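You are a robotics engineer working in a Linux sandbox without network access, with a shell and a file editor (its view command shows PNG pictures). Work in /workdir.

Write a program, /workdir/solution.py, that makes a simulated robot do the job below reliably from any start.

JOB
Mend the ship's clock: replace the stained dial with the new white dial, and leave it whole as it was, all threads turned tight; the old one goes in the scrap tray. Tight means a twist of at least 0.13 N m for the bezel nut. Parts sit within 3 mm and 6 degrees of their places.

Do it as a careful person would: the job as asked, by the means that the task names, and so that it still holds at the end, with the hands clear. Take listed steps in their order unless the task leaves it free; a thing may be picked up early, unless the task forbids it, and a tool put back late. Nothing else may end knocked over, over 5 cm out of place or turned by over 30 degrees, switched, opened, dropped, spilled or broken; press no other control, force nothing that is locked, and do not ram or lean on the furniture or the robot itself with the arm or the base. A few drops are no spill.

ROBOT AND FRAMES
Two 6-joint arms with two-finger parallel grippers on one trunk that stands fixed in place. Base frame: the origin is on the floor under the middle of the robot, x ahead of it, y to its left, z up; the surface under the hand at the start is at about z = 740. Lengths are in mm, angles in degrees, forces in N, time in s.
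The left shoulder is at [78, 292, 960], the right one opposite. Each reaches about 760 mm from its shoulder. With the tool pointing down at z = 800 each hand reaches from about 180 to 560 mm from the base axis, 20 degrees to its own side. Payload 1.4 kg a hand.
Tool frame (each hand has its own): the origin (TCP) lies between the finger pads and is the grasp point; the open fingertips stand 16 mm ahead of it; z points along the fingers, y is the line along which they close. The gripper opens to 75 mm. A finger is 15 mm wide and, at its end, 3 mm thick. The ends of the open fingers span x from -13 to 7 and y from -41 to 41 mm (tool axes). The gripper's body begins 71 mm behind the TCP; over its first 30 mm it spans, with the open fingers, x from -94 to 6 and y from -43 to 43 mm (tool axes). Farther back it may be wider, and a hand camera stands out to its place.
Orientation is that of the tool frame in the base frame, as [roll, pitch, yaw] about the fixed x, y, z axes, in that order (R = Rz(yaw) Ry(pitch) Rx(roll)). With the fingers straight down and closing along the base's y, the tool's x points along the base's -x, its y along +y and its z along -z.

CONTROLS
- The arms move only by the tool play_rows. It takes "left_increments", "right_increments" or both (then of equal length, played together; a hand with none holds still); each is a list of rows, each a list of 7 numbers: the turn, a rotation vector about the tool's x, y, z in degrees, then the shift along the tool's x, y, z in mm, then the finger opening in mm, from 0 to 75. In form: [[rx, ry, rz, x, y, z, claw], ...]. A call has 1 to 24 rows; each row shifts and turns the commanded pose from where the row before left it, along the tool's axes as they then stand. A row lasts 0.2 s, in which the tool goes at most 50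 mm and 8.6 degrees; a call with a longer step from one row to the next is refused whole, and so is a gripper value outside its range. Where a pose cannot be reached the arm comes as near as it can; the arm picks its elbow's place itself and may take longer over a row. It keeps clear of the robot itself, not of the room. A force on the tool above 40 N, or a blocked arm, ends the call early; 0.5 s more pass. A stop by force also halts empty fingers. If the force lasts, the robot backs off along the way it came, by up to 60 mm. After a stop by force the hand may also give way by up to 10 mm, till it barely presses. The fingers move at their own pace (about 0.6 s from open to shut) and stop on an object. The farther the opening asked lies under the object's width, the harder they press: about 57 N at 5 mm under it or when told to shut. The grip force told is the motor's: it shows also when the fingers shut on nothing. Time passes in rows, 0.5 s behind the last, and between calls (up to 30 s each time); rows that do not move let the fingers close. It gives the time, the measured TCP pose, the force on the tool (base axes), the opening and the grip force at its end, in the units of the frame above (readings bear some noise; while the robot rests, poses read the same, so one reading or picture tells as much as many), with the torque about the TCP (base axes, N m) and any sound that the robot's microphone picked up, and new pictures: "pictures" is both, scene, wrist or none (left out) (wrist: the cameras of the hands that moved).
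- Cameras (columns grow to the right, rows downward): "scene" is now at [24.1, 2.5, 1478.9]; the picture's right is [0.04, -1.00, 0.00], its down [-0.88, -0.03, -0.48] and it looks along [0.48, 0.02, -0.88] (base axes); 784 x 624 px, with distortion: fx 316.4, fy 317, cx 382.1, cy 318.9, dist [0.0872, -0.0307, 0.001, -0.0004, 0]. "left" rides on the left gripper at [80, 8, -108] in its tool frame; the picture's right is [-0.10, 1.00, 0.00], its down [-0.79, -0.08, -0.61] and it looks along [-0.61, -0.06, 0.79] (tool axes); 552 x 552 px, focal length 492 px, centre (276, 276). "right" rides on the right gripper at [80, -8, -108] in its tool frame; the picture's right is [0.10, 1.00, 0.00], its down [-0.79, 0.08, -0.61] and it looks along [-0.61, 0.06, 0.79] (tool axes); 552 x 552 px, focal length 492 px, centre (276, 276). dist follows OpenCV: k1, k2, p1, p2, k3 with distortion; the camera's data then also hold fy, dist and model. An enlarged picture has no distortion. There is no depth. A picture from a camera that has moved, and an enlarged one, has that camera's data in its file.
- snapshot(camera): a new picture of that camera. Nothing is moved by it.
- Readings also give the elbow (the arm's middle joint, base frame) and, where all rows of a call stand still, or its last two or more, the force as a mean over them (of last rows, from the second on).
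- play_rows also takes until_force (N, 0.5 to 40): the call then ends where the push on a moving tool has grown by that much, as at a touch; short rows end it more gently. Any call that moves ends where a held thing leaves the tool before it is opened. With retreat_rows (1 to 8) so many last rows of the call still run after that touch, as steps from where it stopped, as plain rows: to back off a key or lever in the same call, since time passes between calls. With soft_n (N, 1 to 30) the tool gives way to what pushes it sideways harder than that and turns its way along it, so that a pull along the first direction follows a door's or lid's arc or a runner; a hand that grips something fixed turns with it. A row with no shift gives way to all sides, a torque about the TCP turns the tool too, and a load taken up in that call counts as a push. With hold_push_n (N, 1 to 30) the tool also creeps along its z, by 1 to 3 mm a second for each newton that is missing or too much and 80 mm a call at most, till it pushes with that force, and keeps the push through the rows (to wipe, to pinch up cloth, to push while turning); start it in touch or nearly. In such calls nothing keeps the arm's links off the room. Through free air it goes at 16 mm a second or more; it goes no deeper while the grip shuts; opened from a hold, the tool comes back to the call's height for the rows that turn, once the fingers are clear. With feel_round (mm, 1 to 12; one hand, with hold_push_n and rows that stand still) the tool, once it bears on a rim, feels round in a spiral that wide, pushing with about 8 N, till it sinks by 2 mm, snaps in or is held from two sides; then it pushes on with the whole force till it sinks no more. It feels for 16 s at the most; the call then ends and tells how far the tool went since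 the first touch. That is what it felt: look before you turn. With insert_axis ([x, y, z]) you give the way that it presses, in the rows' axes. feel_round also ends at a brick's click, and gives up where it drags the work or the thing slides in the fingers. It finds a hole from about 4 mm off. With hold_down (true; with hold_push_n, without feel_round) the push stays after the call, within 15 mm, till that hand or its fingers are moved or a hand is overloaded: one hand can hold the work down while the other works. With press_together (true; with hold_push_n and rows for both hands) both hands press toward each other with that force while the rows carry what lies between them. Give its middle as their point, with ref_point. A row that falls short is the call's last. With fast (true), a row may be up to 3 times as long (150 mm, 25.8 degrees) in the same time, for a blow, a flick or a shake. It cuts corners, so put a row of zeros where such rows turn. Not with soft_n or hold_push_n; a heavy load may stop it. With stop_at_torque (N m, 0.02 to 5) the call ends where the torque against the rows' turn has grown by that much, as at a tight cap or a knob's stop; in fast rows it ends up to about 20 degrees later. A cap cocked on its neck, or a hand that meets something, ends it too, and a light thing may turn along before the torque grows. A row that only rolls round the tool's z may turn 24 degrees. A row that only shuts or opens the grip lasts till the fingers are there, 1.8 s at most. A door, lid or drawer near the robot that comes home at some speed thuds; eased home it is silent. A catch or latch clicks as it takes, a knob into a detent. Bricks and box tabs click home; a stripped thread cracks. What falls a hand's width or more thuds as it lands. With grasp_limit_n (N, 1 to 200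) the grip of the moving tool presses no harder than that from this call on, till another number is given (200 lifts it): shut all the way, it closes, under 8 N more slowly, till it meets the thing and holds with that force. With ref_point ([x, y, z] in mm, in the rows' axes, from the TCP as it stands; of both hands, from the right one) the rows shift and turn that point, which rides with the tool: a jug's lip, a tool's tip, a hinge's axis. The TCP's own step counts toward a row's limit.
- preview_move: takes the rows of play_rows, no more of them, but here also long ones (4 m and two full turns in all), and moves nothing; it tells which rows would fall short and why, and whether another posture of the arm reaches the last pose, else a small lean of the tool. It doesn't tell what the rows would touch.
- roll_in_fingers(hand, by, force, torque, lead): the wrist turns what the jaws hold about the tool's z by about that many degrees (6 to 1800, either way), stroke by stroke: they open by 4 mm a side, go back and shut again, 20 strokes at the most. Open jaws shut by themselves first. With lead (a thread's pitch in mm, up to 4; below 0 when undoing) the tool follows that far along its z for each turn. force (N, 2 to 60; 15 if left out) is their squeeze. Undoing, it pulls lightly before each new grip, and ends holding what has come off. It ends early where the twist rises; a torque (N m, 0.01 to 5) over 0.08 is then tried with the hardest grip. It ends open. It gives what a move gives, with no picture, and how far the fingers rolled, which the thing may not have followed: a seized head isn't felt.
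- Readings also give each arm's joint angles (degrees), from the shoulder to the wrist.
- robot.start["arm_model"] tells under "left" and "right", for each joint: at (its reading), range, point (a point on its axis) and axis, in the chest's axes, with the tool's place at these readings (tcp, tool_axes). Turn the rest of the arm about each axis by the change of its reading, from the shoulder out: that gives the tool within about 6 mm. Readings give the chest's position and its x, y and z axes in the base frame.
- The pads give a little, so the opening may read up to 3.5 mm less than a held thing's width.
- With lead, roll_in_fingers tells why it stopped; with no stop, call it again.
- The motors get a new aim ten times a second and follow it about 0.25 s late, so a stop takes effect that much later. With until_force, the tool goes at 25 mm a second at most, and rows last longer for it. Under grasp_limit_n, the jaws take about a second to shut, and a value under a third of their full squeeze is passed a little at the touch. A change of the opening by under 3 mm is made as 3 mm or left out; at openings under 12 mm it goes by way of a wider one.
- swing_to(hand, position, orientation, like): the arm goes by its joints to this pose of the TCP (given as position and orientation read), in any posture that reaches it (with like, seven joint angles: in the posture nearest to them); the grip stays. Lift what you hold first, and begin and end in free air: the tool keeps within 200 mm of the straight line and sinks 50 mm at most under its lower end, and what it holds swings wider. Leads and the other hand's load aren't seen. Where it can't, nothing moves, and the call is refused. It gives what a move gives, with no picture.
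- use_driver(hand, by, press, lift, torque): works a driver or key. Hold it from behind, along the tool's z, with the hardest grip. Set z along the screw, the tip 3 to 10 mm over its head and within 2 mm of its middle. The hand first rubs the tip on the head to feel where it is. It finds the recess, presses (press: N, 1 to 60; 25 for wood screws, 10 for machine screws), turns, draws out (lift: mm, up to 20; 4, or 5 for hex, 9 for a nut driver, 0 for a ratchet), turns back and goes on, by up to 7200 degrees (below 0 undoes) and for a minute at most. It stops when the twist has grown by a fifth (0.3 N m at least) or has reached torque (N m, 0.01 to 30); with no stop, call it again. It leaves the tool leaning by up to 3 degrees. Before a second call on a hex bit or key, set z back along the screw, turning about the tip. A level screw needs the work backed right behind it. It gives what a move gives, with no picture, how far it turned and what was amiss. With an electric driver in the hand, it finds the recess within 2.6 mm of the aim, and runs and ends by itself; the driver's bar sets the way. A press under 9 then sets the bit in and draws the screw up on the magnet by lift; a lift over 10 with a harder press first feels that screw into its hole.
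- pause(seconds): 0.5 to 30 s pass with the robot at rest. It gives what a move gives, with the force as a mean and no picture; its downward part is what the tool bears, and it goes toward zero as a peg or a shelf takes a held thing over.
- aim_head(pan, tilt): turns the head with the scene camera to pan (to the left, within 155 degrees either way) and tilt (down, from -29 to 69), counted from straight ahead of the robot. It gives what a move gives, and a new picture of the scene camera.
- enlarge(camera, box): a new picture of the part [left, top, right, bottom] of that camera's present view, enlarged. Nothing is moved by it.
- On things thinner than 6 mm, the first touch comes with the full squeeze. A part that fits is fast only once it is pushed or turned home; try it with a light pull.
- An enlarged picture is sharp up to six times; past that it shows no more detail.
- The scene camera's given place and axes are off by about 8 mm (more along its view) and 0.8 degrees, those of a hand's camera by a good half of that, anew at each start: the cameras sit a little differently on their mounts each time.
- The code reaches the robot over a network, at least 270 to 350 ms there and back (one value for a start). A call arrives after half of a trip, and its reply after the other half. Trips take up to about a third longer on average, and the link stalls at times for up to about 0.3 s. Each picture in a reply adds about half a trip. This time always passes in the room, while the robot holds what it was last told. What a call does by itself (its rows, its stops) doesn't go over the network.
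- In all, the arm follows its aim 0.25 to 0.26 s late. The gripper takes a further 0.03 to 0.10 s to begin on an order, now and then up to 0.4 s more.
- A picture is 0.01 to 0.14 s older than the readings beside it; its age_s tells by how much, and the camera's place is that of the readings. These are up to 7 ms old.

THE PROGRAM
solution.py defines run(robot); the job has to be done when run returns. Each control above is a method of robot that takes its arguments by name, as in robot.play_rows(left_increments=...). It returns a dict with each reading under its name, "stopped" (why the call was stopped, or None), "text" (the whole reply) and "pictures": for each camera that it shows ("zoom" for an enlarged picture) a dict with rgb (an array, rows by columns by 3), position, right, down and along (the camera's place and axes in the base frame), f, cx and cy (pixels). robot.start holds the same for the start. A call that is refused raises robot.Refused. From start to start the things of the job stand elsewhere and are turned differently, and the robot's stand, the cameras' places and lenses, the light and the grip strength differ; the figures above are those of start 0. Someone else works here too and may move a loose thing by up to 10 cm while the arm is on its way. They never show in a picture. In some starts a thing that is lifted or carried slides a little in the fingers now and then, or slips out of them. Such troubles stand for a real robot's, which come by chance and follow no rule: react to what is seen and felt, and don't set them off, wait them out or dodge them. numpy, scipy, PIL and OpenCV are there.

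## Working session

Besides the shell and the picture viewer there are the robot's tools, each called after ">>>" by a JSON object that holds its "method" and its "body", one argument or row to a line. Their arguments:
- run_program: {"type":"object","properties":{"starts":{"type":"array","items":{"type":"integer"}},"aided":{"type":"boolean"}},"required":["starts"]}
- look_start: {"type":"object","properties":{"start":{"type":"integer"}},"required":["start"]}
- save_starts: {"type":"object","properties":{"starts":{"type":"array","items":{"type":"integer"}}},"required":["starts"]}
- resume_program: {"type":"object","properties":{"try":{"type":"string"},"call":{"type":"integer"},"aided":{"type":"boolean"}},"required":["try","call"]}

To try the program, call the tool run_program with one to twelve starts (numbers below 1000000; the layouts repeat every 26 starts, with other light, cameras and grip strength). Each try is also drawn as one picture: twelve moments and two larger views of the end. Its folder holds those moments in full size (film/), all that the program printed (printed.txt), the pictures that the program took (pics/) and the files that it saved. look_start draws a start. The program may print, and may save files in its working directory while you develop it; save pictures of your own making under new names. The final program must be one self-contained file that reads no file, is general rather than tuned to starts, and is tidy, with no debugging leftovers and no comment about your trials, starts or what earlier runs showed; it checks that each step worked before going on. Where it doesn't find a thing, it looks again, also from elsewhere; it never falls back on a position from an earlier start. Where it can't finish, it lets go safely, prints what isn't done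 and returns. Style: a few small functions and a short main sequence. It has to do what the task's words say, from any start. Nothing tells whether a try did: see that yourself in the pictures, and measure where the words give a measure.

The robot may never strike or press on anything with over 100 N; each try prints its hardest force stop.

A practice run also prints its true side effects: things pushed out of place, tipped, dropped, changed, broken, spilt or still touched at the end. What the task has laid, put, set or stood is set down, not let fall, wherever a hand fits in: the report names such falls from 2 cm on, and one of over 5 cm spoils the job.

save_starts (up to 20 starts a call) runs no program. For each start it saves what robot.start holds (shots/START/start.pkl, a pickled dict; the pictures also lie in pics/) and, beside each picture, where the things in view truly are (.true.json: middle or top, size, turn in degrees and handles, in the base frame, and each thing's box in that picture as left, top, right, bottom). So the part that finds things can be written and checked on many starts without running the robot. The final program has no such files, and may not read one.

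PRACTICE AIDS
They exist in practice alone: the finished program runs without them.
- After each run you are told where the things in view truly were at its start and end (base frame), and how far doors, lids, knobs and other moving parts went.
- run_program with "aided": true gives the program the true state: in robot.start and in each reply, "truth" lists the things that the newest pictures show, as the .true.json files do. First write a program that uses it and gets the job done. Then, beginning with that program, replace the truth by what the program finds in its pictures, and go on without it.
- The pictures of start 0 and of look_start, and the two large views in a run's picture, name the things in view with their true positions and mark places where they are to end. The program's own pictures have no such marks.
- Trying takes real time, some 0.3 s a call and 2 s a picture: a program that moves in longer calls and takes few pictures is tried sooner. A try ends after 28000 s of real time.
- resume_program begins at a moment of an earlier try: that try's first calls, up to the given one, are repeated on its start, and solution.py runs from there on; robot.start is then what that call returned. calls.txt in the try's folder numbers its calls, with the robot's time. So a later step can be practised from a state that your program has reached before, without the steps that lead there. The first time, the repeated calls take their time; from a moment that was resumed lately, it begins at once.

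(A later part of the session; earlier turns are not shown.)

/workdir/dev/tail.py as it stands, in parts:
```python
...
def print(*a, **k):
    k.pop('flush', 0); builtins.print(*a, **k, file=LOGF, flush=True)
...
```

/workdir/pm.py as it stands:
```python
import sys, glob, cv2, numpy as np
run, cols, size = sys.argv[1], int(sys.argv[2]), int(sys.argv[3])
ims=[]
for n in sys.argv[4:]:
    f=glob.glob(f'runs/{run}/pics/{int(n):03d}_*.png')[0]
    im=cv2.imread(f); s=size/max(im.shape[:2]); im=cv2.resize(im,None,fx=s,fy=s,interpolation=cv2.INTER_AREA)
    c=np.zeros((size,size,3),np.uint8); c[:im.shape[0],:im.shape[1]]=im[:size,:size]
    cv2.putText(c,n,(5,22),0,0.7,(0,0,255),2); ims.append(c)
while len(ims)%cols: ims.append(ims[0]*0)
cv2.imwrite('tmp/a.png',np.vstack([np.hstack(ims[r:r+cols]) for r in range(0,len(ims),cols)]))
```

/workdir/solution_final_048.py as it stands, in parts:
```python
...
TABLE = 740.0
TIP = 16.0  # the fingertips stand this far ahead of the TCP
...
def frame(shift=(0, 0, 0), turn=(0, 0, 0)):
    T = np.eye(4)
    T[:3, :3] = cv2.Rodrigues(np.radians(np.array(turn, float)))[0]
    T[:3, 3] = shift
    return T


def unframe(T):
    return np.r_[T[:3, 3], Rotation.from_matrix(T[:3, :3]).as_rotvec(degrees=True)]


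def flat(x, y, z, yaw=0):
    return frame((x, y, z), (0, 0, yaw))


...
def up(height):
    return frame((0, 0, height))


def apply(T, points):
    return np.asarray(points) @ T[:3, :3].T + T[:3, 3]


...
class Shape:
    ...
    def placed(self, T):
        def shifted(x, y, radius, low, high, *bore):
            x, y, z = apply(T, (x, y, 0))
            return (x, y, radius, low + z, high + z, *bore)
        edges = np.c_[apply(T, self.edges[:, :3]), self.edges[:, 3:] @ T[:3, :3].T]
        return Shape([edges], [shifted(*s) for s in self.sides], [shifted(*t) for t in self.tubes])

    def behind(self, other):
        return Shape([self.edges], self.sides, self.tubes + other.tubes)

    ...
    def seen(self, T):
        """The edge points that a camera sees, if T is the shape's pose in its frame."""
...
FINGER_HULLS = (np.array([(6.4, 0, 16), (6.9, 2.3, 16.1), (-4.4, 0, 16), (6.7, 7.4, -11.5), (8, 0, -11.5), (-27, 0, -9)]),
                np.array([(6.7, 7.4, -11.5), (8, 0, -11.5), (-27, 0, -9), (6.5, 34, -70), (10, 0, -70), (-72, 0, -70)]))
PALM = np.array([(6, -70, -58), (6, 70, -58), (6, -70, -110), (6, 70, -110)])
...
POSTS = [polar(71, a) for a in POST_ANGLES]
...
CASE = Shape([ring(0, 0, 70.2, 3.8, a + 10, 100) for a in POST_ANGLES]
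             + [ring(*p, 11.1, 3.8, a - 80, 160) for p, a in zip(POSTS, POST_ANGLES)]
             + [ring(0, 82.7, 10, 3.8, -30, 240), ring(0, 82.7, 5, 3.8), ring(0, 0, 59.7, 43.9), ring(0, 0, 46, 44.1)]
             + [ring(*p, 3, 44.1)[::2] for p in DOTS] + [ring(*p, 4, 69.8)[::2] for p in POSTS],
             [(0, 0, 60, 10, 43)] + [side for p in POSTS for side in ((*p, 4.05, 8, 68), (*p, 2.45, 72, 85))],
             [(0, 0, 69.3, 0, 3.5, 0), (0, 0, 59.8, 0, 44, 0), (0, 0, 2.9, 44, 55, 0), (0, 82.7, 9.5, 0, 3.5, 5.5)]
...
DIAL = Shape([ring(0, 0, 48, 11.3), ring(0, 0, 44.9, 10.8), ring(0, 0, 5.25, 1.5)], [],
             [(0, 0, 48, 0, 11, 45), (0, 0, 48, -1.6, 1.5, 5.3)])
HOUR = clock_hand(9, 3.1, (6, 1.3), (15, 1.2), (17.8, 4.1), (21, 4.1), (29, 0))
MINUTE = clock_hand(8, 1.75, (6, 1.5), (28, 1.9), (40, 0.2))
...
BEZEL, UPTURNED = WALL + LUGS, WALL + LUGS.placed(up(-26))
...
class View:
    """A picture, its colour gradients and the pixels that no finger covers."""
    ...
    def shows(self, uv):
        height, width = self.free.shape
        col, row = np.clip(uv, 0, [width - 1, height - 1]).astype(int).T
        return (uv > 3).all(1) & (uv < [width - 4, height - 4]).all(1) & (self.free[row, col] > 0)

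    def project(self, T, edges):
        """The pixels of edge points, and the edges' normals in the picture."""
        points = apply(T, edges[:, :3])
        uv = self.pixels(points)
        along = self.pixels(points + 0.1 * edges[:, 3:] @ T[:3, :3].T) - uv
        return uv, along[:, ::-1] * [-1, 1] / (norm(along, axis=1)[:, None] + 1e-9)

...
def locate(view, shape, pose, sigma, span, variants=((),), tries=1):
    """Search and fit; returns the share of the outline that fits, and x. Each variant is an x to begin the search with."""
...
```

```bash
cd /workdir && cat dev/lib.py | head -40; cat > dev/relfit.py <<'E'
import sys, glob, json
exec(open('solution_final_048.py').read())
np.set_printoptions(precision=1, suppress=True, linewidth=200)
def load(run, n):
    f = glob.glob(f'runs/{run}/pics/{n:03d}_*.png')[0]
    p = json.load(open(f[:-3]+'json')); p['rgb'] = cv2.imread(f)[..., ::-1].copy(); return p, f
def given(side):
    st = json.load(open(f'start0/pics/000_{side}.json'))
def cover(view, mount, width):
    for sign in (-1, 1):
        for hull in FINGER_HULLS:
            view.cover(apply(inv(mount), (hull + [0, width / 2, 0]) * [1, sign, 1]), 10)
    view.cover(apply(inv(mount), PALM), 10)
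def mount_of(side):
    s = 1 if side == 'left' else -1
    M = frame((80, 8*s, -108)); M[:3, :3] = Rotation.from_matrix(np.array([[-0.1*s, 1, 0], [-0.79, -0.08*s, -0.61], [-0.61, -0.06*s, 0.79]]).T).as_matrix(); return M
def free6(view, shape, T0, span, variants, sig=(8, 8, 8, 5, 5, 5), tries=4):
    q, x = locate(view, shape, lambda x: T0 @ frame(x[:3], x[3:]), sig, span, variants, tries)
    return q, T0 @ frame(x[:3], x[3:])
def draw(im, view, shape, T, col):
    uv = view.project(T, shape.seen(T))[0]
    for (u, v), ok in zip(uv, view.shows(uv)):
        if ok: cv2.circle(im, (int(u*2+1), int(v*2+1)), 1, col, -1)
if __name__ == '__main__':
    run, side, cx, cy, yaw = sys.argv[1], sys.argv[2], *map(float, sys.argv[3:6])
    ns = [int(f.split('/')[-1][:-4].split('_')[0]) for f in glob.glob(f'runs/{run}/pics/*_{side}.png')]
    ns = sorted(n for n in ns if int(sys.argv[6]) <= n <= int(sys.argv[7]))
    clock = flat(cx, cy, TABLE, yaw); M = mount_of(side); B = None; corr = np.eye(4); ims = []
    inner = CASE + DIAL.placed(up(44)) + HOUR.placed(flat(0, 0, 47, 145)) + MINUTE.placed(flat(0, 0, 56, 30))
    for n in ns:
        p, f = load(run, n); v = View(p); cover(v, M, 7)
        eye = inv(v.camera); tool = v.camera @ inv(M)
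        if B is None:
            G = eye @ flat(cx, cy, apply(tool, (0, 0, TIP))[2] - 26, yaw)
            qb, B = free6(v, BEZEL, G, 40, [(0, 0, z, a, b, c) for z in (-6, 0, 6) for a in (-6, 0, 6) for b in (-6, 0, 6) for c in (-6, 0, 6)], tries=10)
        else: qb, B = free6(v, BEZEL, B, 8, [()])
        C0 = corr @ eye @ clock
        shape = inner.behind(BEZEL.placed(inv(C0) @ B))
        qc, C = free6(v, shape, C0, 30, [(0, 0, z, a, b, c) for z in (-8, 0, 8) for a in (-3, 0, 3) for b in (-3, 0, 3) for c in (-4, 0, 4)], tries=6)
        shape = inner.behind(BEZEL.placed(inv(C) @ B)); qc, C = free6(v, shape, C, 3, [()])
        if qc > 0.6: corr = C @ inv(eye @ clock)
        rel = inv(C @ up(44)) @ B; tl = inv(C) @ inv(M)
        lugs = [(apply(rel, (*q, 26)) - (*q, 26)) for q in POSTS]
        print(n, 'q %.2f %.2f' % (qb, qc), 'rel', unframe(rel), 'lugs', *lugs, 'tool z', np.degrees(tl[:2, 2]), 'tip', apply(tl, (0, 0, TIP)), 'read', apply(tool, (0,0,TIP)))
        im = cv2.resize(cv2.imread(f), None, fx=2, fy=2); draw(im, v, BEZEL, B, (0, 0, 255)); draw(im, v, shape, C, (255, 255, 0)); cv2.imwrite(f'tmp/rel_{n}.png', im)
E
python dev/relfit.py 048_start194 left 436 73 -70 453 545
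```

```text
import glob,pickle,sys
exec(''.join(open(f).read() for f in sorted(glob.glob('/workdir/src/[a-y]_*.py'))))
np.set_printoptions(precision=2, suppress=True, linewidth=190)
def load(run):
    L=pickle.load(open(f'/workdir/runs/{run}/log.pkl','rb')); return L
def pic(p): return dict(p,rgb=cv2.imdecode(p['rgb'],1))
class R0:
    def __init__(s,st): s.start=st
def rect(p,T,z,c=(0,0),half=50,px=800,grid=10):
    v=View(pic(p)); s=(np.arange(px)+.5)/px*2*half-half; X,Y=np.meshgrid(c[0]+s,c[1]-s)
    uv=v.pixels(apply(T,np.dstack([X,Y,0*X+z]))).astype(np.float32); im=cv2.remap(v.rgb,uv,None,cv2.INTER_CUBIC)[...,::-1].copy()
    for g in np.arange(-200,200,grid):
        a=int((g-c[0]+half)/2/half*px); b=int((c[1]-g+half)/2/half*px)
        for h in np.arange(-200,200,grid):
            b2=int((c[1]-h+half)/2/half*px)
            if 0<=a<px and 0<=b2<px: cv2.drawMarker(im,(a,b2),(0,0,255),0,7)
        if 0<=a<px: cv2.putText(im,'%g'%g,(a,12),0,.4,(0,0,255))
        if 0<=b<px: cv2.putText(im,'%g'%g,(0,b),0,.4,(0,0,255))
    return im
def P(log,n): return list(log[n-1][2]['pictures'].values())[0]
def FT(F,n): return [f for f in F if f['n']==n][-1]['T']
454 q 0.43 0.64 rel [-3.1  0.3 24.4  1.5  4.2 -3.8] lugs [ 0.9 -4.6 20.7] [ 1.5  3.5 29.7] [-6.  -0.3 22.6] tool z [-1.5 -0.1] tip [-43.4 -36.6  89.3] read [379.   98.  836.7]
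457 q 0.56 0.62 rel [-0.  -0.  19.9  0.6  4.4 -4.5] lugs [ 4.4 -5.2 15.4] [ 5.1  4.2 24.9] [-3.6 -0.2 19.3] tool z [-0.2  0.5] tip [-40.7 -35.5  82.1] read [380.1  94.1 831.8]
460 q 0.83 0.66 rel [-0.3 -1.3 19.9 -0.6  0.5  0.1] lugs [-0.2 -0.9 19.1] [-0.2 -1.2 20.1] [ 0.1 -1.1 20.6] tool z [1.  0.6] tip [-38.5 -36.5  78.8] read [380.8  91.8 829.6]
463 q 0.81 0.65 rel [ 0.9 -3.3 21.9 -2.1  0.9  0.8] lugs [ 0.8 -1.5 19.7] [ 0.8 -3.2 21.6] [ 2.3 -2.3 24.5] tool z [ 0.7 -0.5] tip [-36.6 -38.   81.2] read [381.8  91.5 826.5]
468 q 0.83 0.66 rel [ 2.8  1.7 15.8  0.4 -1.1  0.7] lugs [ 1.9  2.2 17.2] [ 1.9  0.7 14.8] [ 3.2  1.5 15.2] tool z [2.5 2.1] tip [-35.3 -33.6  72.1] read [384.4  90.6 822.4]
472 q 0.84 0.66 rel [ 3.2  2.9 14.8 -0.4 -2.1  0.8] lugs [ 1.7  4.  16.7] [ 1.8  2.3 12.2] [ 3.2  3.1 15.3] tool z [3.3 1.9] tip [-35.  -32.3  71.1] read [385.1  89.5 820.7]
478 q 0.84 0.66 rel [-2.2 -8.1 24.8 -1.9  1.3  0.8] lugs [-2.1 -6.5 22.1] [-2.1 -8.1 25. ] [-0.6 -7.2 27.1] tool z [-0.6  0.1] tip [-39.9 -43.2  85.1] read [375.3  92.  830.5]
481 q 0.83 0.69 rel [-1.  -3.6 22.8 -0.4 -0.2 -1.5] lugs [-0.1 -5.1 22.9] [-0.1 -1.8 22.4] [-2.9 -3.4 23.3] tool z [1.1 1.6] tip [-40.4 -37.7  81.2] read [378.5  93.  831.7]
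484 q 0.84 0.66 rel [ 0.2  0.6 23.4  0.3 -1.2 -0.5] lugs [-0.1 -0.1 24.9] [-0.   1.  22.4] [-1.   0.5 23.1] tool z [2.2 2.5] tip [-38.8 -34.   80.4] read [382.7  92.9 830.3]
487 q 0.81 0.64 rel [ 0.1 -3.5 23.3 -1.  -0.7 -0. ] lugs [-0.2 -3.1 23.4] [-0.2 -3.1 21.9] [-0.2 -3.1 24.4] tool z [1.8 1.5] tip [-38.4 -37.8  80.8] read [381.7  93.9 825.3]
492 q 0.83 0.63 rel [ 4.6  1.9 18.3  0.8 -2.  -0.3] lugs [ 3.9  1.2 20.9] [ 4.   1.9 16.6] [ 3.3  1.6 17.2] tool z [3.1 3.3] tip [-34.4 -32.6  73.9] read [385.4  90.9 822. ]
496 q 0.82 0.63 rel [ 3.8  2.6 17.4  1.7 -3.7  0.3] lugs [ 1.8  2.1 22.4] [ 2.1  1.5 14.5] [ 2.6  1.9 15.3] tool z [4.6 4.3] tip [-35.1 -32.6  71.4] read [384.7  90.1 821. ]
502 q 0.81 0.66 rel [-2.2 -5.1 21.9 -0.6  1.2 -0.1] lugs [-1.6 -5.  20.2] [-1.6 -4.7 22.8] [-1.8 -4.8 22.7] tool z [-0.4  1.7] tip [-41.  -39.3  81.3] read [377.   92.3 832.1]
505 q 0.85 0.66 rel [ 0.1 -5.3 24.7 -1.7  1.5  1.3] lugs [-0.  -3.1 21.9] [ 0.  -5.9 25.2] [ 2.5 -4.4 26.8] tool z [-0.8  0.7] tip [-37.7 -40.1  84.9] read [379.8  92.4 829.7]
508 q 0.84 0.66 rel [ 0.8 -3.6 24.3 -1.3  1.6  1.8] lugs [ 0.3 -1.  21.7] [ 0.4 -4.9 25.2] [ 3.8 -2.9 25.9] tool z [-0.8  1.2] tip [-36.7 -38.5  83.9] read [381.3  91.7 829.2]
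511 q 0.83 0.65 rel [-0.1 -5.1 26.5 -2.   1.9  2.6] lugs [-1.  -1.5 23.2] [-0.8 -7.  27.3] [ 3.9 -4.1 28.9] tool z [-1.1  0.7] tip [-37.1 -40.2  86.5] read [381.5  92.9 827.5]
516 q 0.85 0.68 rel [ 3.   0.6 16.6  0.8 -0.8  0.1] lugs [ 2.6  0.2 18. ] [ 2.6  0.1 16.2] [ 2.7  0.2 15.6] tool z [1.2 3.6] tip [-36.2 -33.5  72.9] read [383.8  90.  823.2]
520 q 0.84 0.65 rel [ 6.1  1.8 16.8  1.2 -1.8  0.1] lugs [ 5.1  1.4 19.5] [ 5.2  1.1 15.6] [ 5.4  1.3 15.3] tool z [2.1 4.2] tip [-33.4 -32.4  72.3] read [385.5  88.6 822. ]
526 q 0.82 0.65 rel [-0.8 -9.1 28.2 -2.   1.4  0.7] lugs [-0.6 -7.5 25.4] [-0.6 -9.  28.5] [ 0.8 -8.2 30.7] tool z [-1.5  0.8] tip [-39.3 -43.3  88.7] read [376.3  92.6 834. ]
529 q 0.83 0.64 rel [-2.1 -3.6 24.3 -1.4  0.6  0.7] lugs [-2.3 -2.3 22.8] [-2.3 -3.7 24. ] [-1. -3. 26.] tool z [-0.8  1.5] tip [-40.8 -38.   83.7] read [380.3  96.3 828.8]
532 q 0.86 0.64 rel [ 2.  -4.1 29.5 -2.  -0.7  1. ] lugs [ 1.  -2.2 29. ] [ 1.1 -4.2 27.5] [ 2.8 -3.1 32. ] tool z [0.7 0.9] tip [-36.9 -38.5  88.3] read [382.9  92.8 830.4]
535 q 0.82 0.64 rel [-0.6 -4.3 24.8 -1.5 -0.5  0.8] lugs [-1.3 -2.7 24.4] [-1.3 -4.5 23.2] [ 0.2 -3.5 26.6] tool z [0.6 1.7] tip [-39.4 -38.2  82.8] read [381.8  94.6 826.2]
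540 q 0.86 0.65 rel [ 2.2  0.8 16.7  0.8 -2.7  0.2] lugs [ 0.8  0.7 20. ] [ 0.9  0.2 14.2] [ 1.3  0.5 15.6] tool z [2.8 4.1] tip [-37.4 -33.2  71.8] read [383.5  91.8 821.6]
544 q 0.85 0.68 rel [ 3.2  2.  17.5  1.4 -4.1  0.2] lugs [ 1.1  1.5 22.6] [ 1.4  1.3 13.9] [ 1.6  1.4 15.8] tool z [3.9 4.7] tip [-36.7 -32.2  71.4] read [384.2  90.9 820.7]
```

```bash
cd /workdir && python -c "
import cv2,numpy as np
cv2.imwrite('tmp/a.png',np.hstack([cv2.imread(f'tmp/rel_{n}.png')[:900,:900] for n in (487,492)]))"
```

```text
(no output)
```

View /workdir/tmp/a.png

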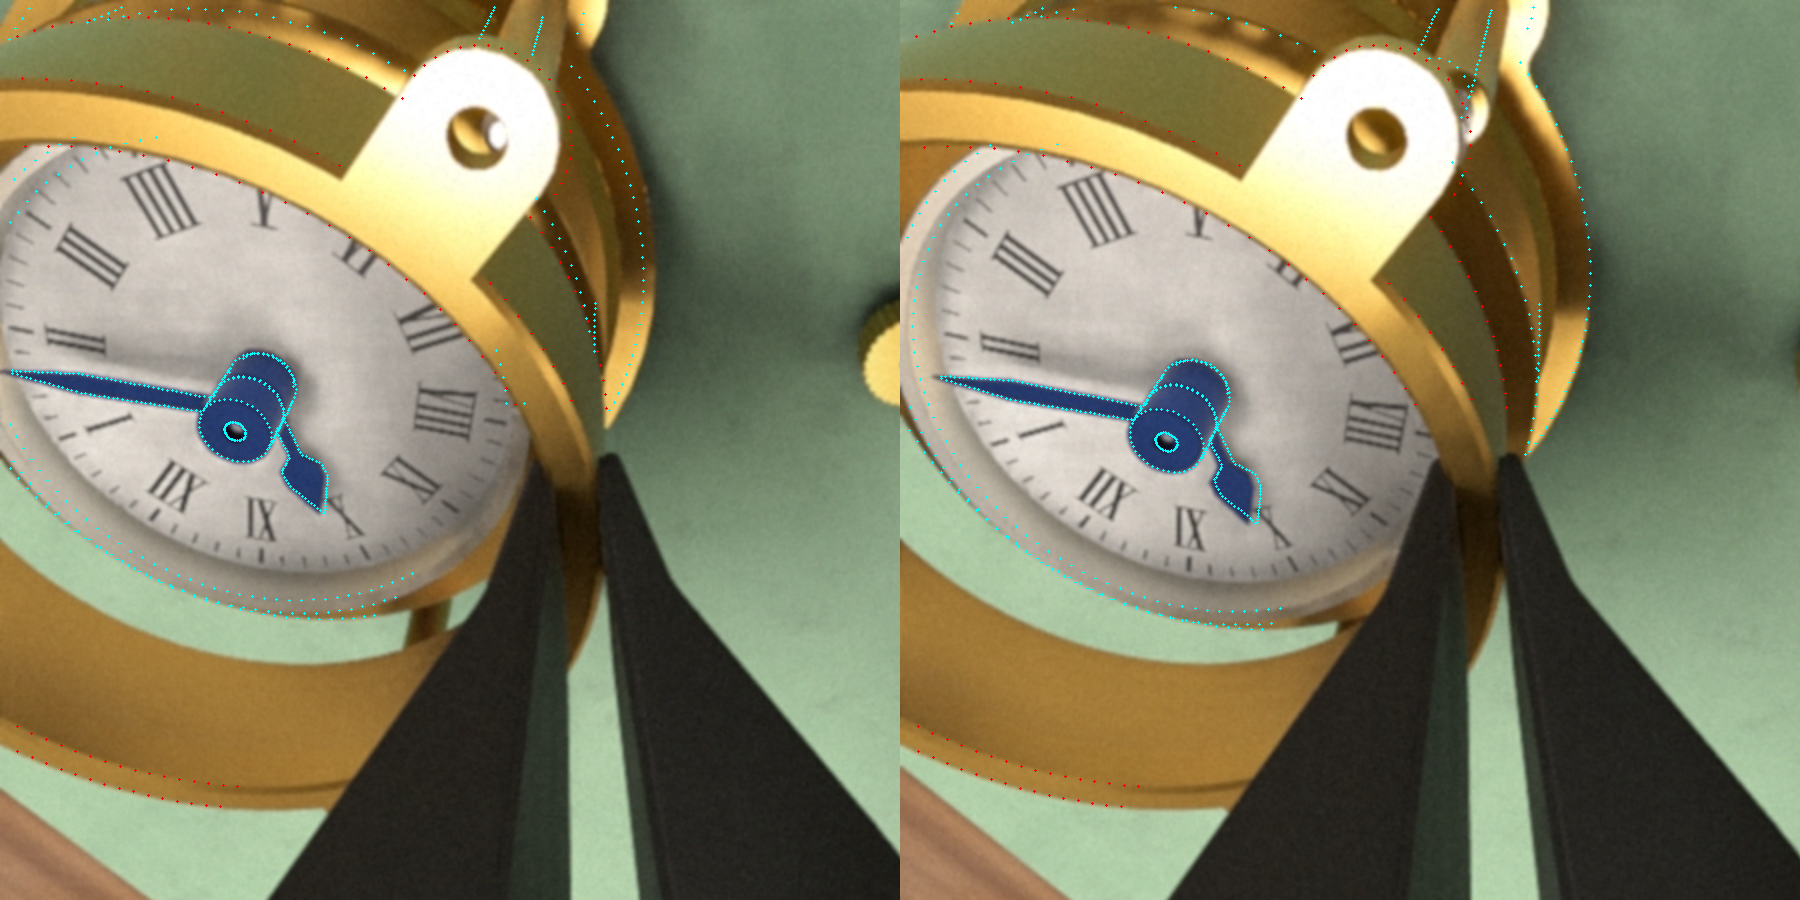

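```bash
cd /workdir && ls runs/048_start201/pics/*.png | sed 's/.*\///; s/.png//' | awk -F_ '$1+0>=440 && $1+0<=1200' | sort -n | tr '\n' ' '; echo; cat runs/048_start201/printed.txt
```

```text
441_zoom 442_left 444_zoom 445_left 447_zoom 448_left 451_zoom 452_left 456_zoom 457_left 460_zoom 461_left 463_zoom 464_left 466_zoom 467_left 469_zoom 470_left 473_zoom 474_left 484_left 485_zoom 487_zoom 489_zoom 495_zoom 497_zoom 498_left 500_zoom 501_left 503_zoom 504_left 506_zoom 507_left 511_zoom 512_left 515_zoom 516_left 520_zoom 521_left 523_zoom 524_left 526_zoom 527_left 529_zoom 530_left 533_zoom 534_left 538_zoom 539_left 543_zoom 544_left 546_zoom 547_left 549_zoom 550_left 552_zoom 553_left 556_zoom 557_left 560_zoom 561_left 565_zoom 566_left 569_zoom 570_left 572_zoom 573_left 575_zoom 576_left 579_zoom 580_left 583_zoom 584_left 593_zoom 595_zoom 598_zoom 600_zoom 602_zoom 609_zoom 611_zoom 612_left 614_zoom 615_left 617_zoom 618_left 620_zoom 621_left 624_zoom 625_left 629_zoom 630_left 633_zoom 634_left 638_zoom 639_left 641_zoom 642_left 644_zoom 645_left 647_zoom 648_left 651_zoom 652_left 655_zoom 656_left 661_zoom 662_left 664_zoom 665_left 667_zoom 668_left 670_zoom 671_left 674_zoom 675_left 678_zoom 679_left 683_zoom 684_left 686_zoom 687_left 689_zoom 690_left 692_zoom 693_left 697_zoom 698_left 701_zoom 702_left 711_left 712_left 715_zoom 717_zoom 719_zoom 721_zoom 723_zoom 725_zoom 730_zoom 732_zoom 735_zoom 737_zoom 739_zoom 746_zoom 748_zoom 749_left 751_zoom 752_left 754_zoom 755_left 757_zoom 758_left 761_zoom 762_left 765_zoom 766_left 770_zoom 771_left 773_zoom 774_left 777_zoom 778_left 780_zoom 781_left 784_zoom 785_left 788_zoom 789_left 793_zoom 794_left 796_zoom 797_left 799_zoom 800_left 802_zoom 803_left 806_zoom 807_left 810_zoom 811_left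 815_zoom 816_left 819_zoom 820_left 822_zoom 823_left 825_zoom 826_left 829_zoom 830_left 833_zoom 834_left 843_zoom 845_zoom 847_zoom 849_zoom 851_zoom 857_zoom 860_left 861_left 865_zoom 867_zoom 869_zoom 871_zoom 873_zoom 875_zoom 877_zoom 879_zoom 881_zoom 883_zoom 885_zoom 887_zoom 889_zoom 892_zoom 895_zoom 897_zoom 899_zoom 902_zoom 906_zoom 908_zoom 910_zoom 912_zoom 914_zoom 916_zoom 918_zoom 920_zoom 923_zoom 925_zoom 927_zoom 929_zoom 931_zoom 933_zoom 939_zoom 941_zoom 942_left 944_zoom 945_left 947_zoom 948_left 950_zoom 951_left 954_zoom 955_left 959_zoom 960_left 964_zoom 965_left 967_zoom 968_left 970_zoom 971_left 973_zoom 974_left 977_zoom 978_left 981_zoom 982_left 985_zoom 986_left 990_zoom 991_left 993_zoom 994_left 996_zoom 997_left 999_zoom 1000_left 1003_zoom 1004_left 1008_zoom 1009_left 1012_zoom 1013_left 1017_zoom 1018_left 1020_zoom 1021_left 1023_zoom 1024_left 1026_zoom 1027_left 1030_zoom 1031_left 1034_zoom 1035_left 1038_zoom 1039_left 1048_zoom 1050_zoom 1052_zoom 1055_zoom 1057_zoom 1065_zoom 1067_zoom 1068_left 1070_zoom 1071_left 1073_zoom 1074_left 1076_zoom 1077_left 1080_zoom 1081_left 1084_zoom 1085_left 1089_zoom 1090_left 1092_zoom 1093_left 1095_zoom 1096_left 1098_zoom 1099_left 1102_zoom 1103_left 1106_zoom 1107_left 1111_zoom 1112_left 1116_zoom 1117_left 1119_zoom 1120_left 1122_zoom 1123_left 1125_zoom 1126_left 1129_zoom 1130_left 1133_zoom 1134_left 1137_zoom 1138_left 1142_zoom 1143_left 1145_zoom 1146_left 1148_zoom 1149_left 1151_zoom 1152_left 1155_zoom 1156_left 1159_zoom 1160_left 1163_zoom 1164_left 
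scrap: the stained dial is not in its place
install: the clock is not in its place
install: the white dial is not in its place
install: the bezel does not go home
install: the bezel does not go home
install: a pose was out of reach
install: the bezel does not go home
install: stopped in row 4 (left hand): the held thing left the tool; the commanded pose is now the measured one
install: the bezel does not go home
install: the bezel does not go home
install has failed for the bezel. Not done: install (bezel), screw_on (bezel nut), screw_on (bezel nut), screw_on (bezel nut)
```

```bash
cd /workdir && python pm.py 048_start201 4 450 507 512 516 530 534 539 621 630 757 765 950 1076
```

```text
(no output)
```

View /workdir/tmp/a.png

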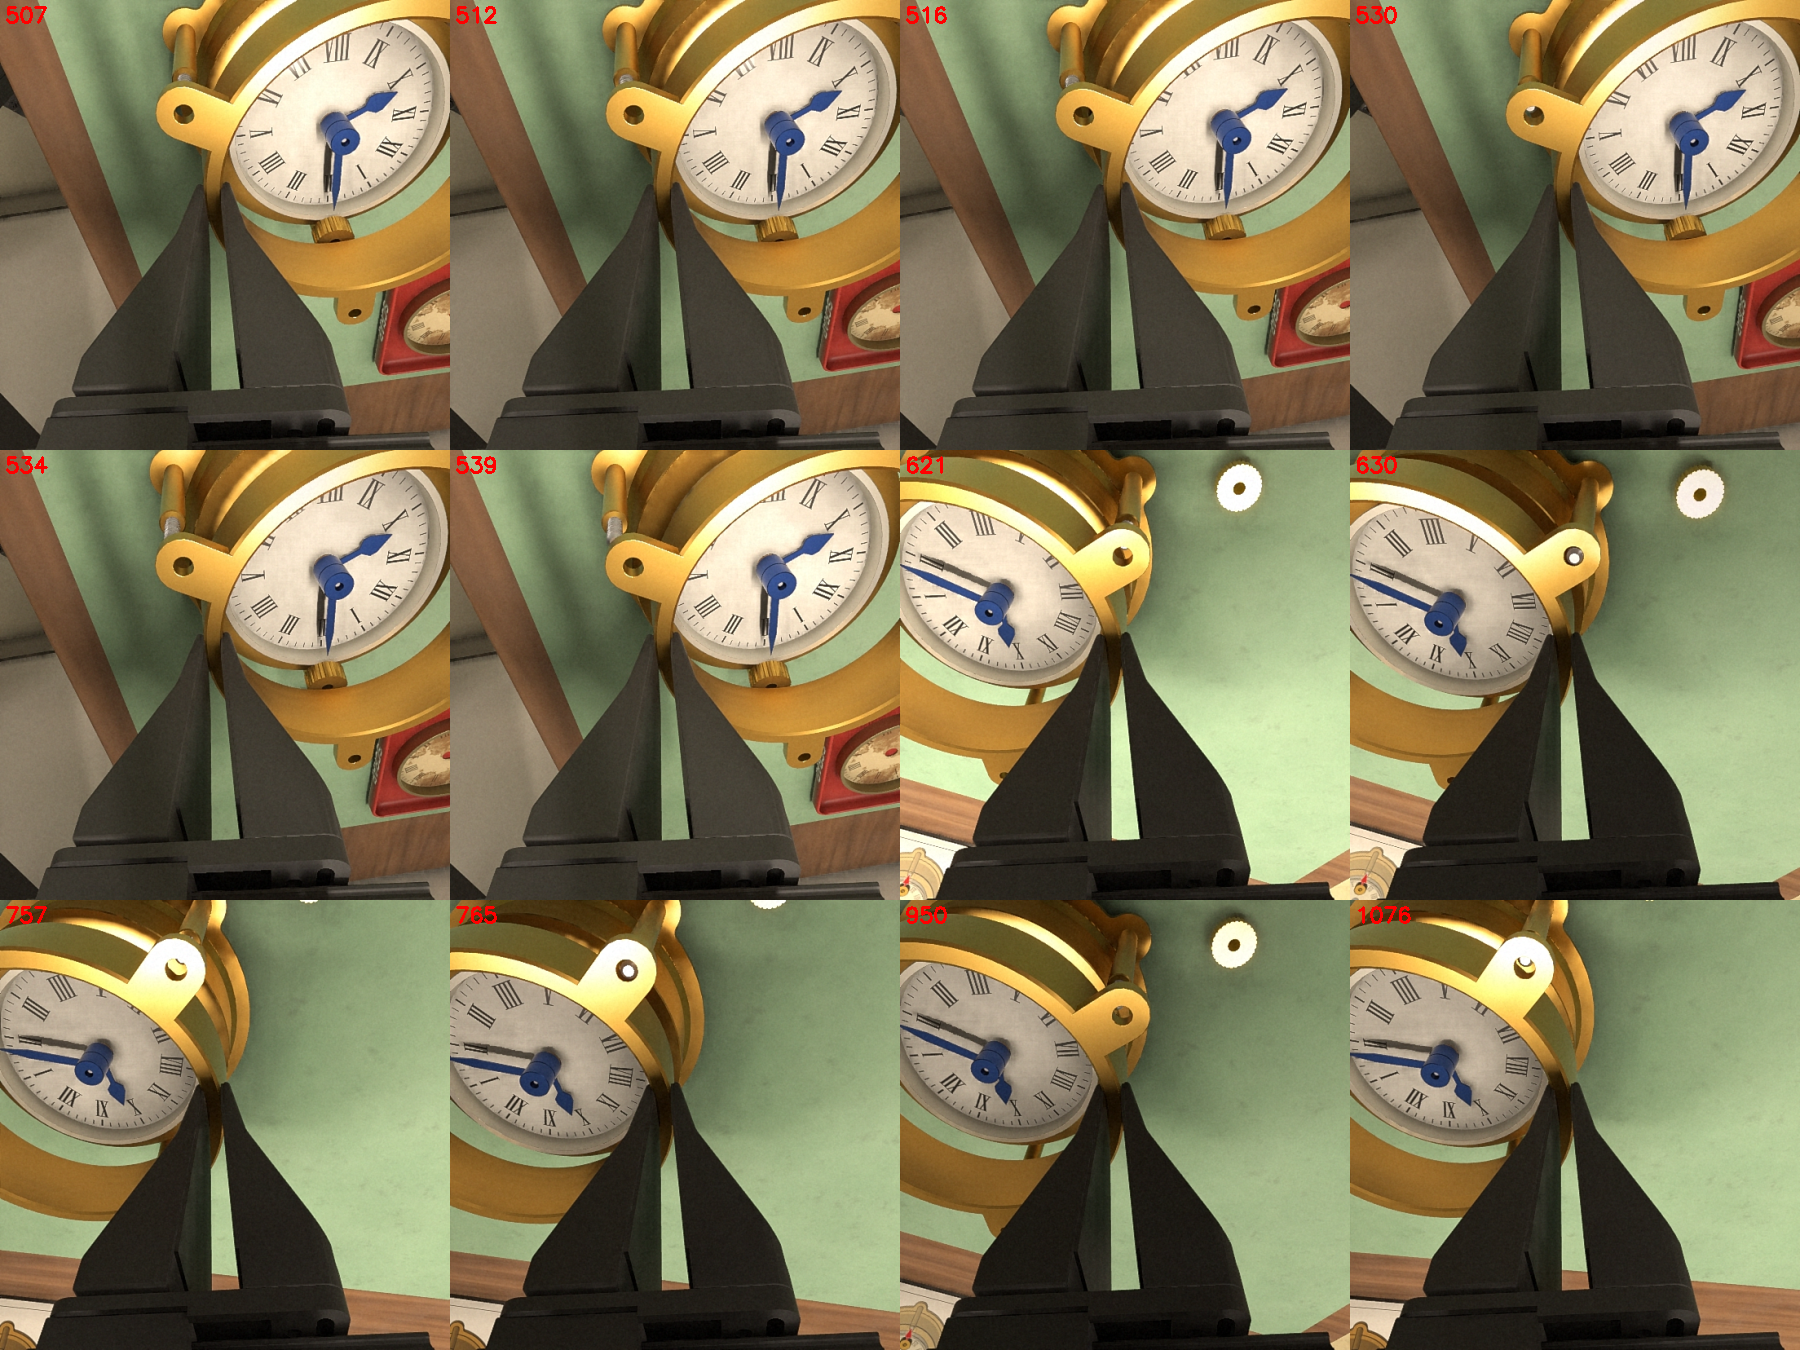

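```bash
cd /workdir && ls runs/048_start201/pics/*.png | sed 's/.*\///; s/.png//' | awk -F_ '$1+0<440' | sort -n | tr '\n' ' '; python - <<'E'
import glob,cv2,numpy as np
fs=sorted(glob.glob('runs/048_start201/pics/*_left.png')+glob.glob('runs/048_start201/pics/*_right.png'),key=lambda f:int(f.split('/')[-1].split('_')[0]))
fs=[f for f in fs if 20<int(f.split('/')[-1].split('_')[0])<440]
fs=fs[::max(1,len(fs)//40)][:48]
ims=[]
for f in fs:
    im=cv2.resize(cv2.imread(f),(240,240),interpolation=cv2.INTER_AREA); cv2.putText(im,f.split('/')[-1][:-4],(5,22),0,.6,(0,0,255),2); ims.append(im)
while len(ims)%8: ims.append(ims[0]*0)
cv2.imwrite('tmp/a.png',np.vstack([np.hstack(ims[r:r+8]) for r in range(0,len(ims),8)]))
E
```

```text
000_left 000_right 000_scene 004_scene 005_zoom 008_left 009_left 013_right 014_right 017_zoom 020_right 022_right 028_right 037_right 046_right 054_zoom 058_zoom 063_zoom 067_left 070_left 075_left 082_left 089_left 096_zoom 098_zoom 103_zoom 105_left 107_left 112_left 119_left 125_left 132_zoom 134_zoom 138_zoom 142_left 144_left 150_zoom 153_zoom 157_zoom 159_left 161_left 174_left 176_left 182_zoom 184_zoom 188_zoom 191_left 192_left 194_left 195_zoom 197_left 199_left 212_left 214_left 222_zoom 224_zoom 228_zoom 231_right 233_right 240_zoom 242_zoom 244_zoom 248_zoom 252_zoom 254_zoom 257_zoom 259_zoom 261_zoom 269_zoom 272_zoom 273_left 283_zoom 285_zoom 287_zoom 291_left 292_left 296_zoom 299_zoom 302_zoom 305_zoom 307_zoom 310_zoom 313_zoom 315_zoom 317_zoom 323_zoom 325_zoom 330_zoom 333_zoom 336_zoom 339_zoom 341_zoom 343_zoom 345_zoom 347_zoom 353_zoom 356_zoom 357_right 360_zoom 361_right 363_zoom 364_right 366_zoom 367_right 370_zoom 371_right 374_zoom 375_right 378_right 379_zoom 383_zoom 385_zoom 392_zoom 394_zoom 395_left 397_zoom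 398_left 400_zoom 401_left 403_zoom 404_left 408_zoom 409_left 412_zoom 413_left 424_left 425_zoom 427_zoom 429_zoom 436_zoom 438_zoom 439_left 
```

View /workdir/tmp/a.png

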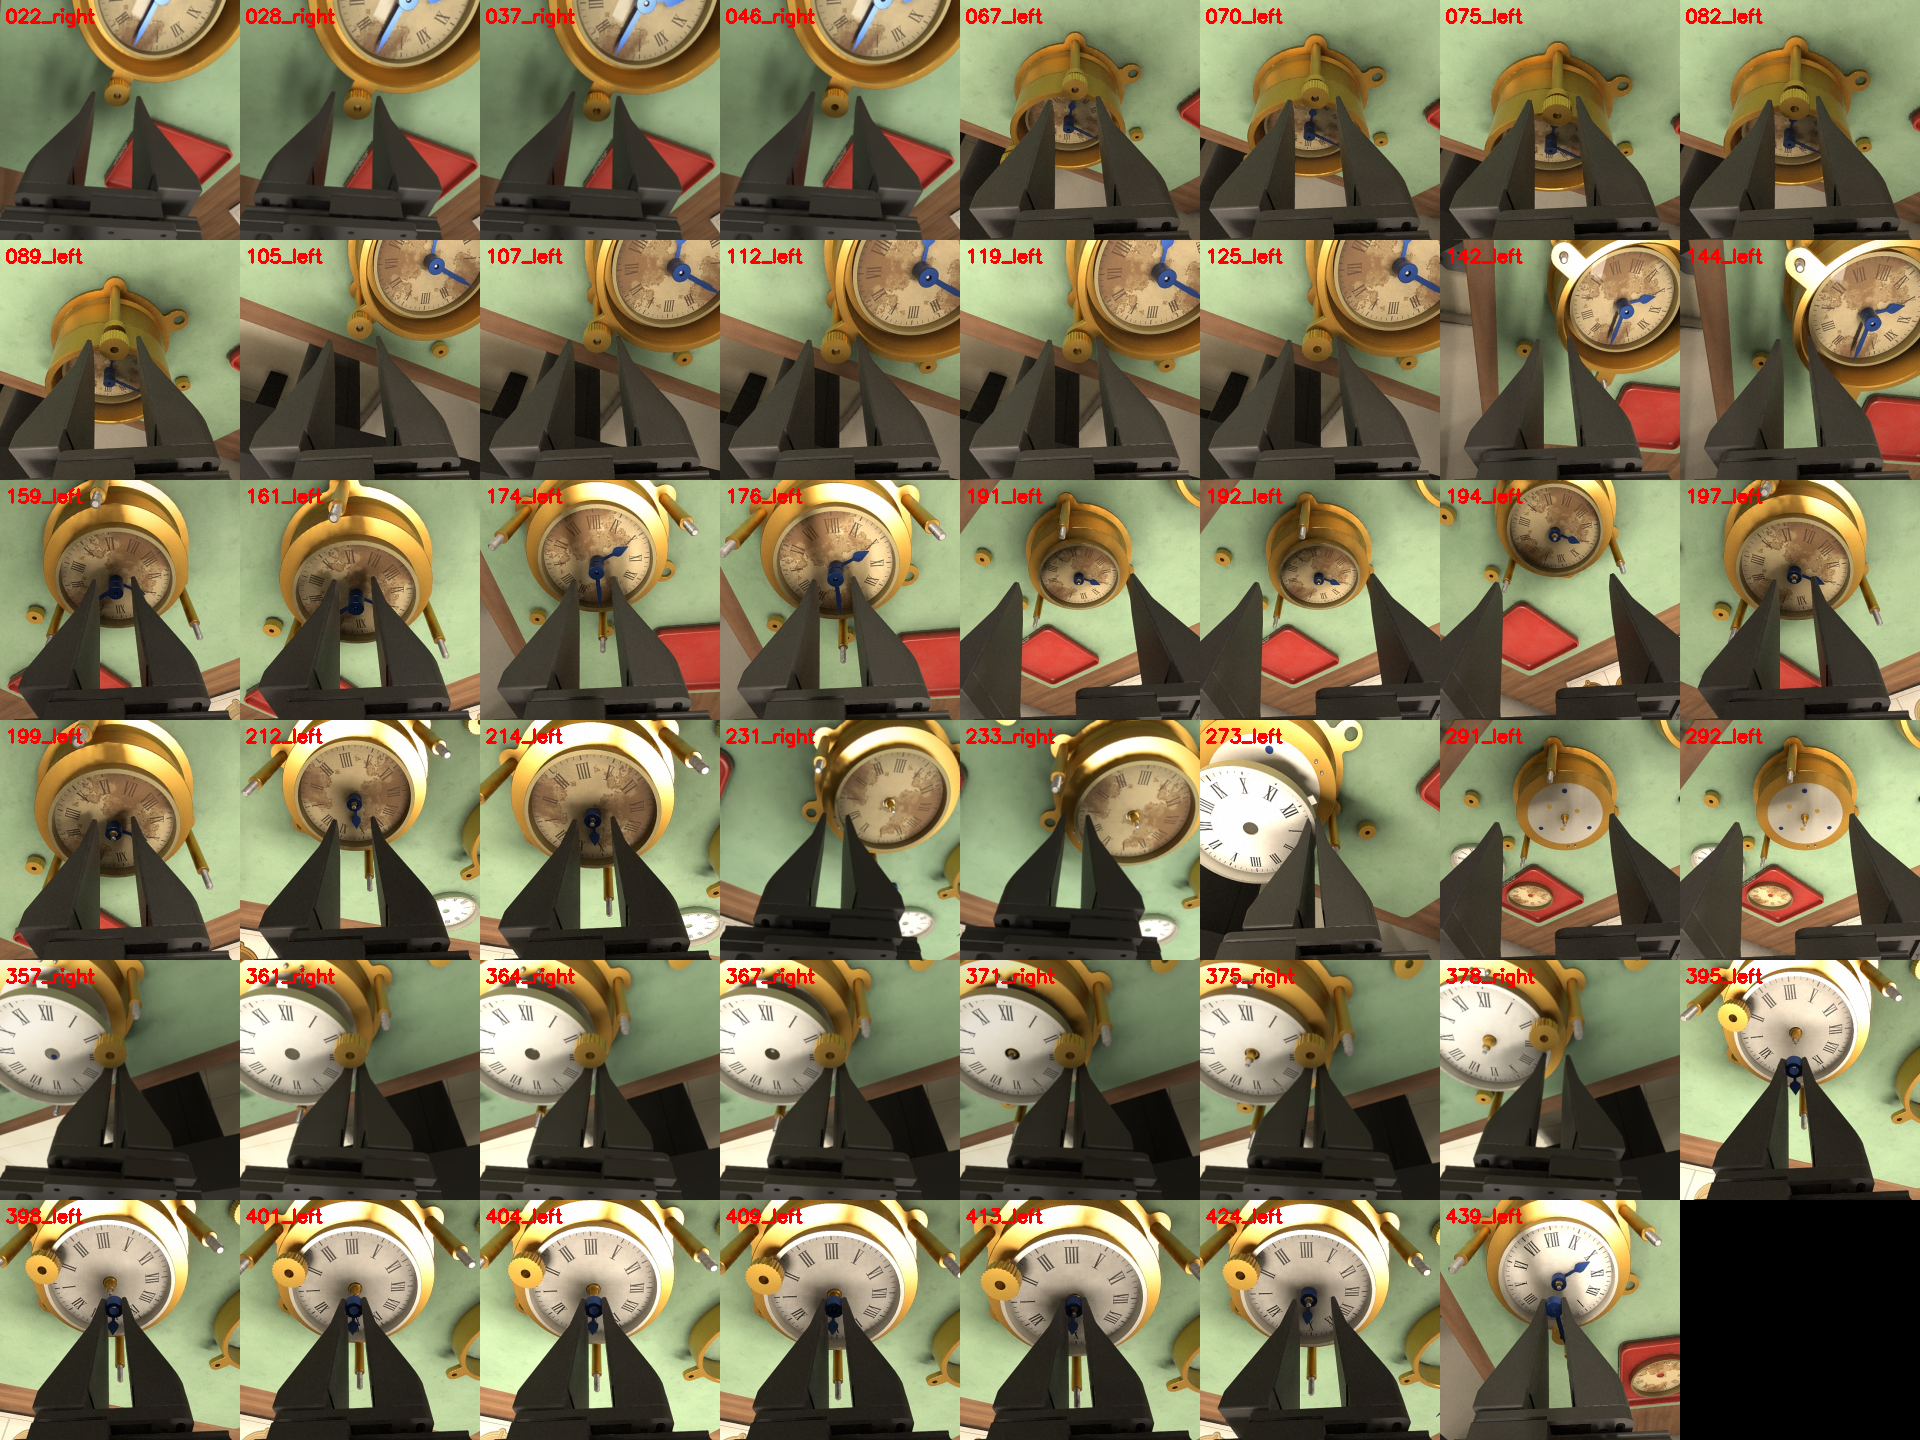

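```bash
cd /workdir && python pm.py 048_start201 6 320 244 248 252 254 257 259 261 269 272 273 283 285 287 296 299 302 305 307 310 313 315 317 323 325 330 333 336 339 341 343 345 347 353 356 357 360
```

```text
(no output)
```

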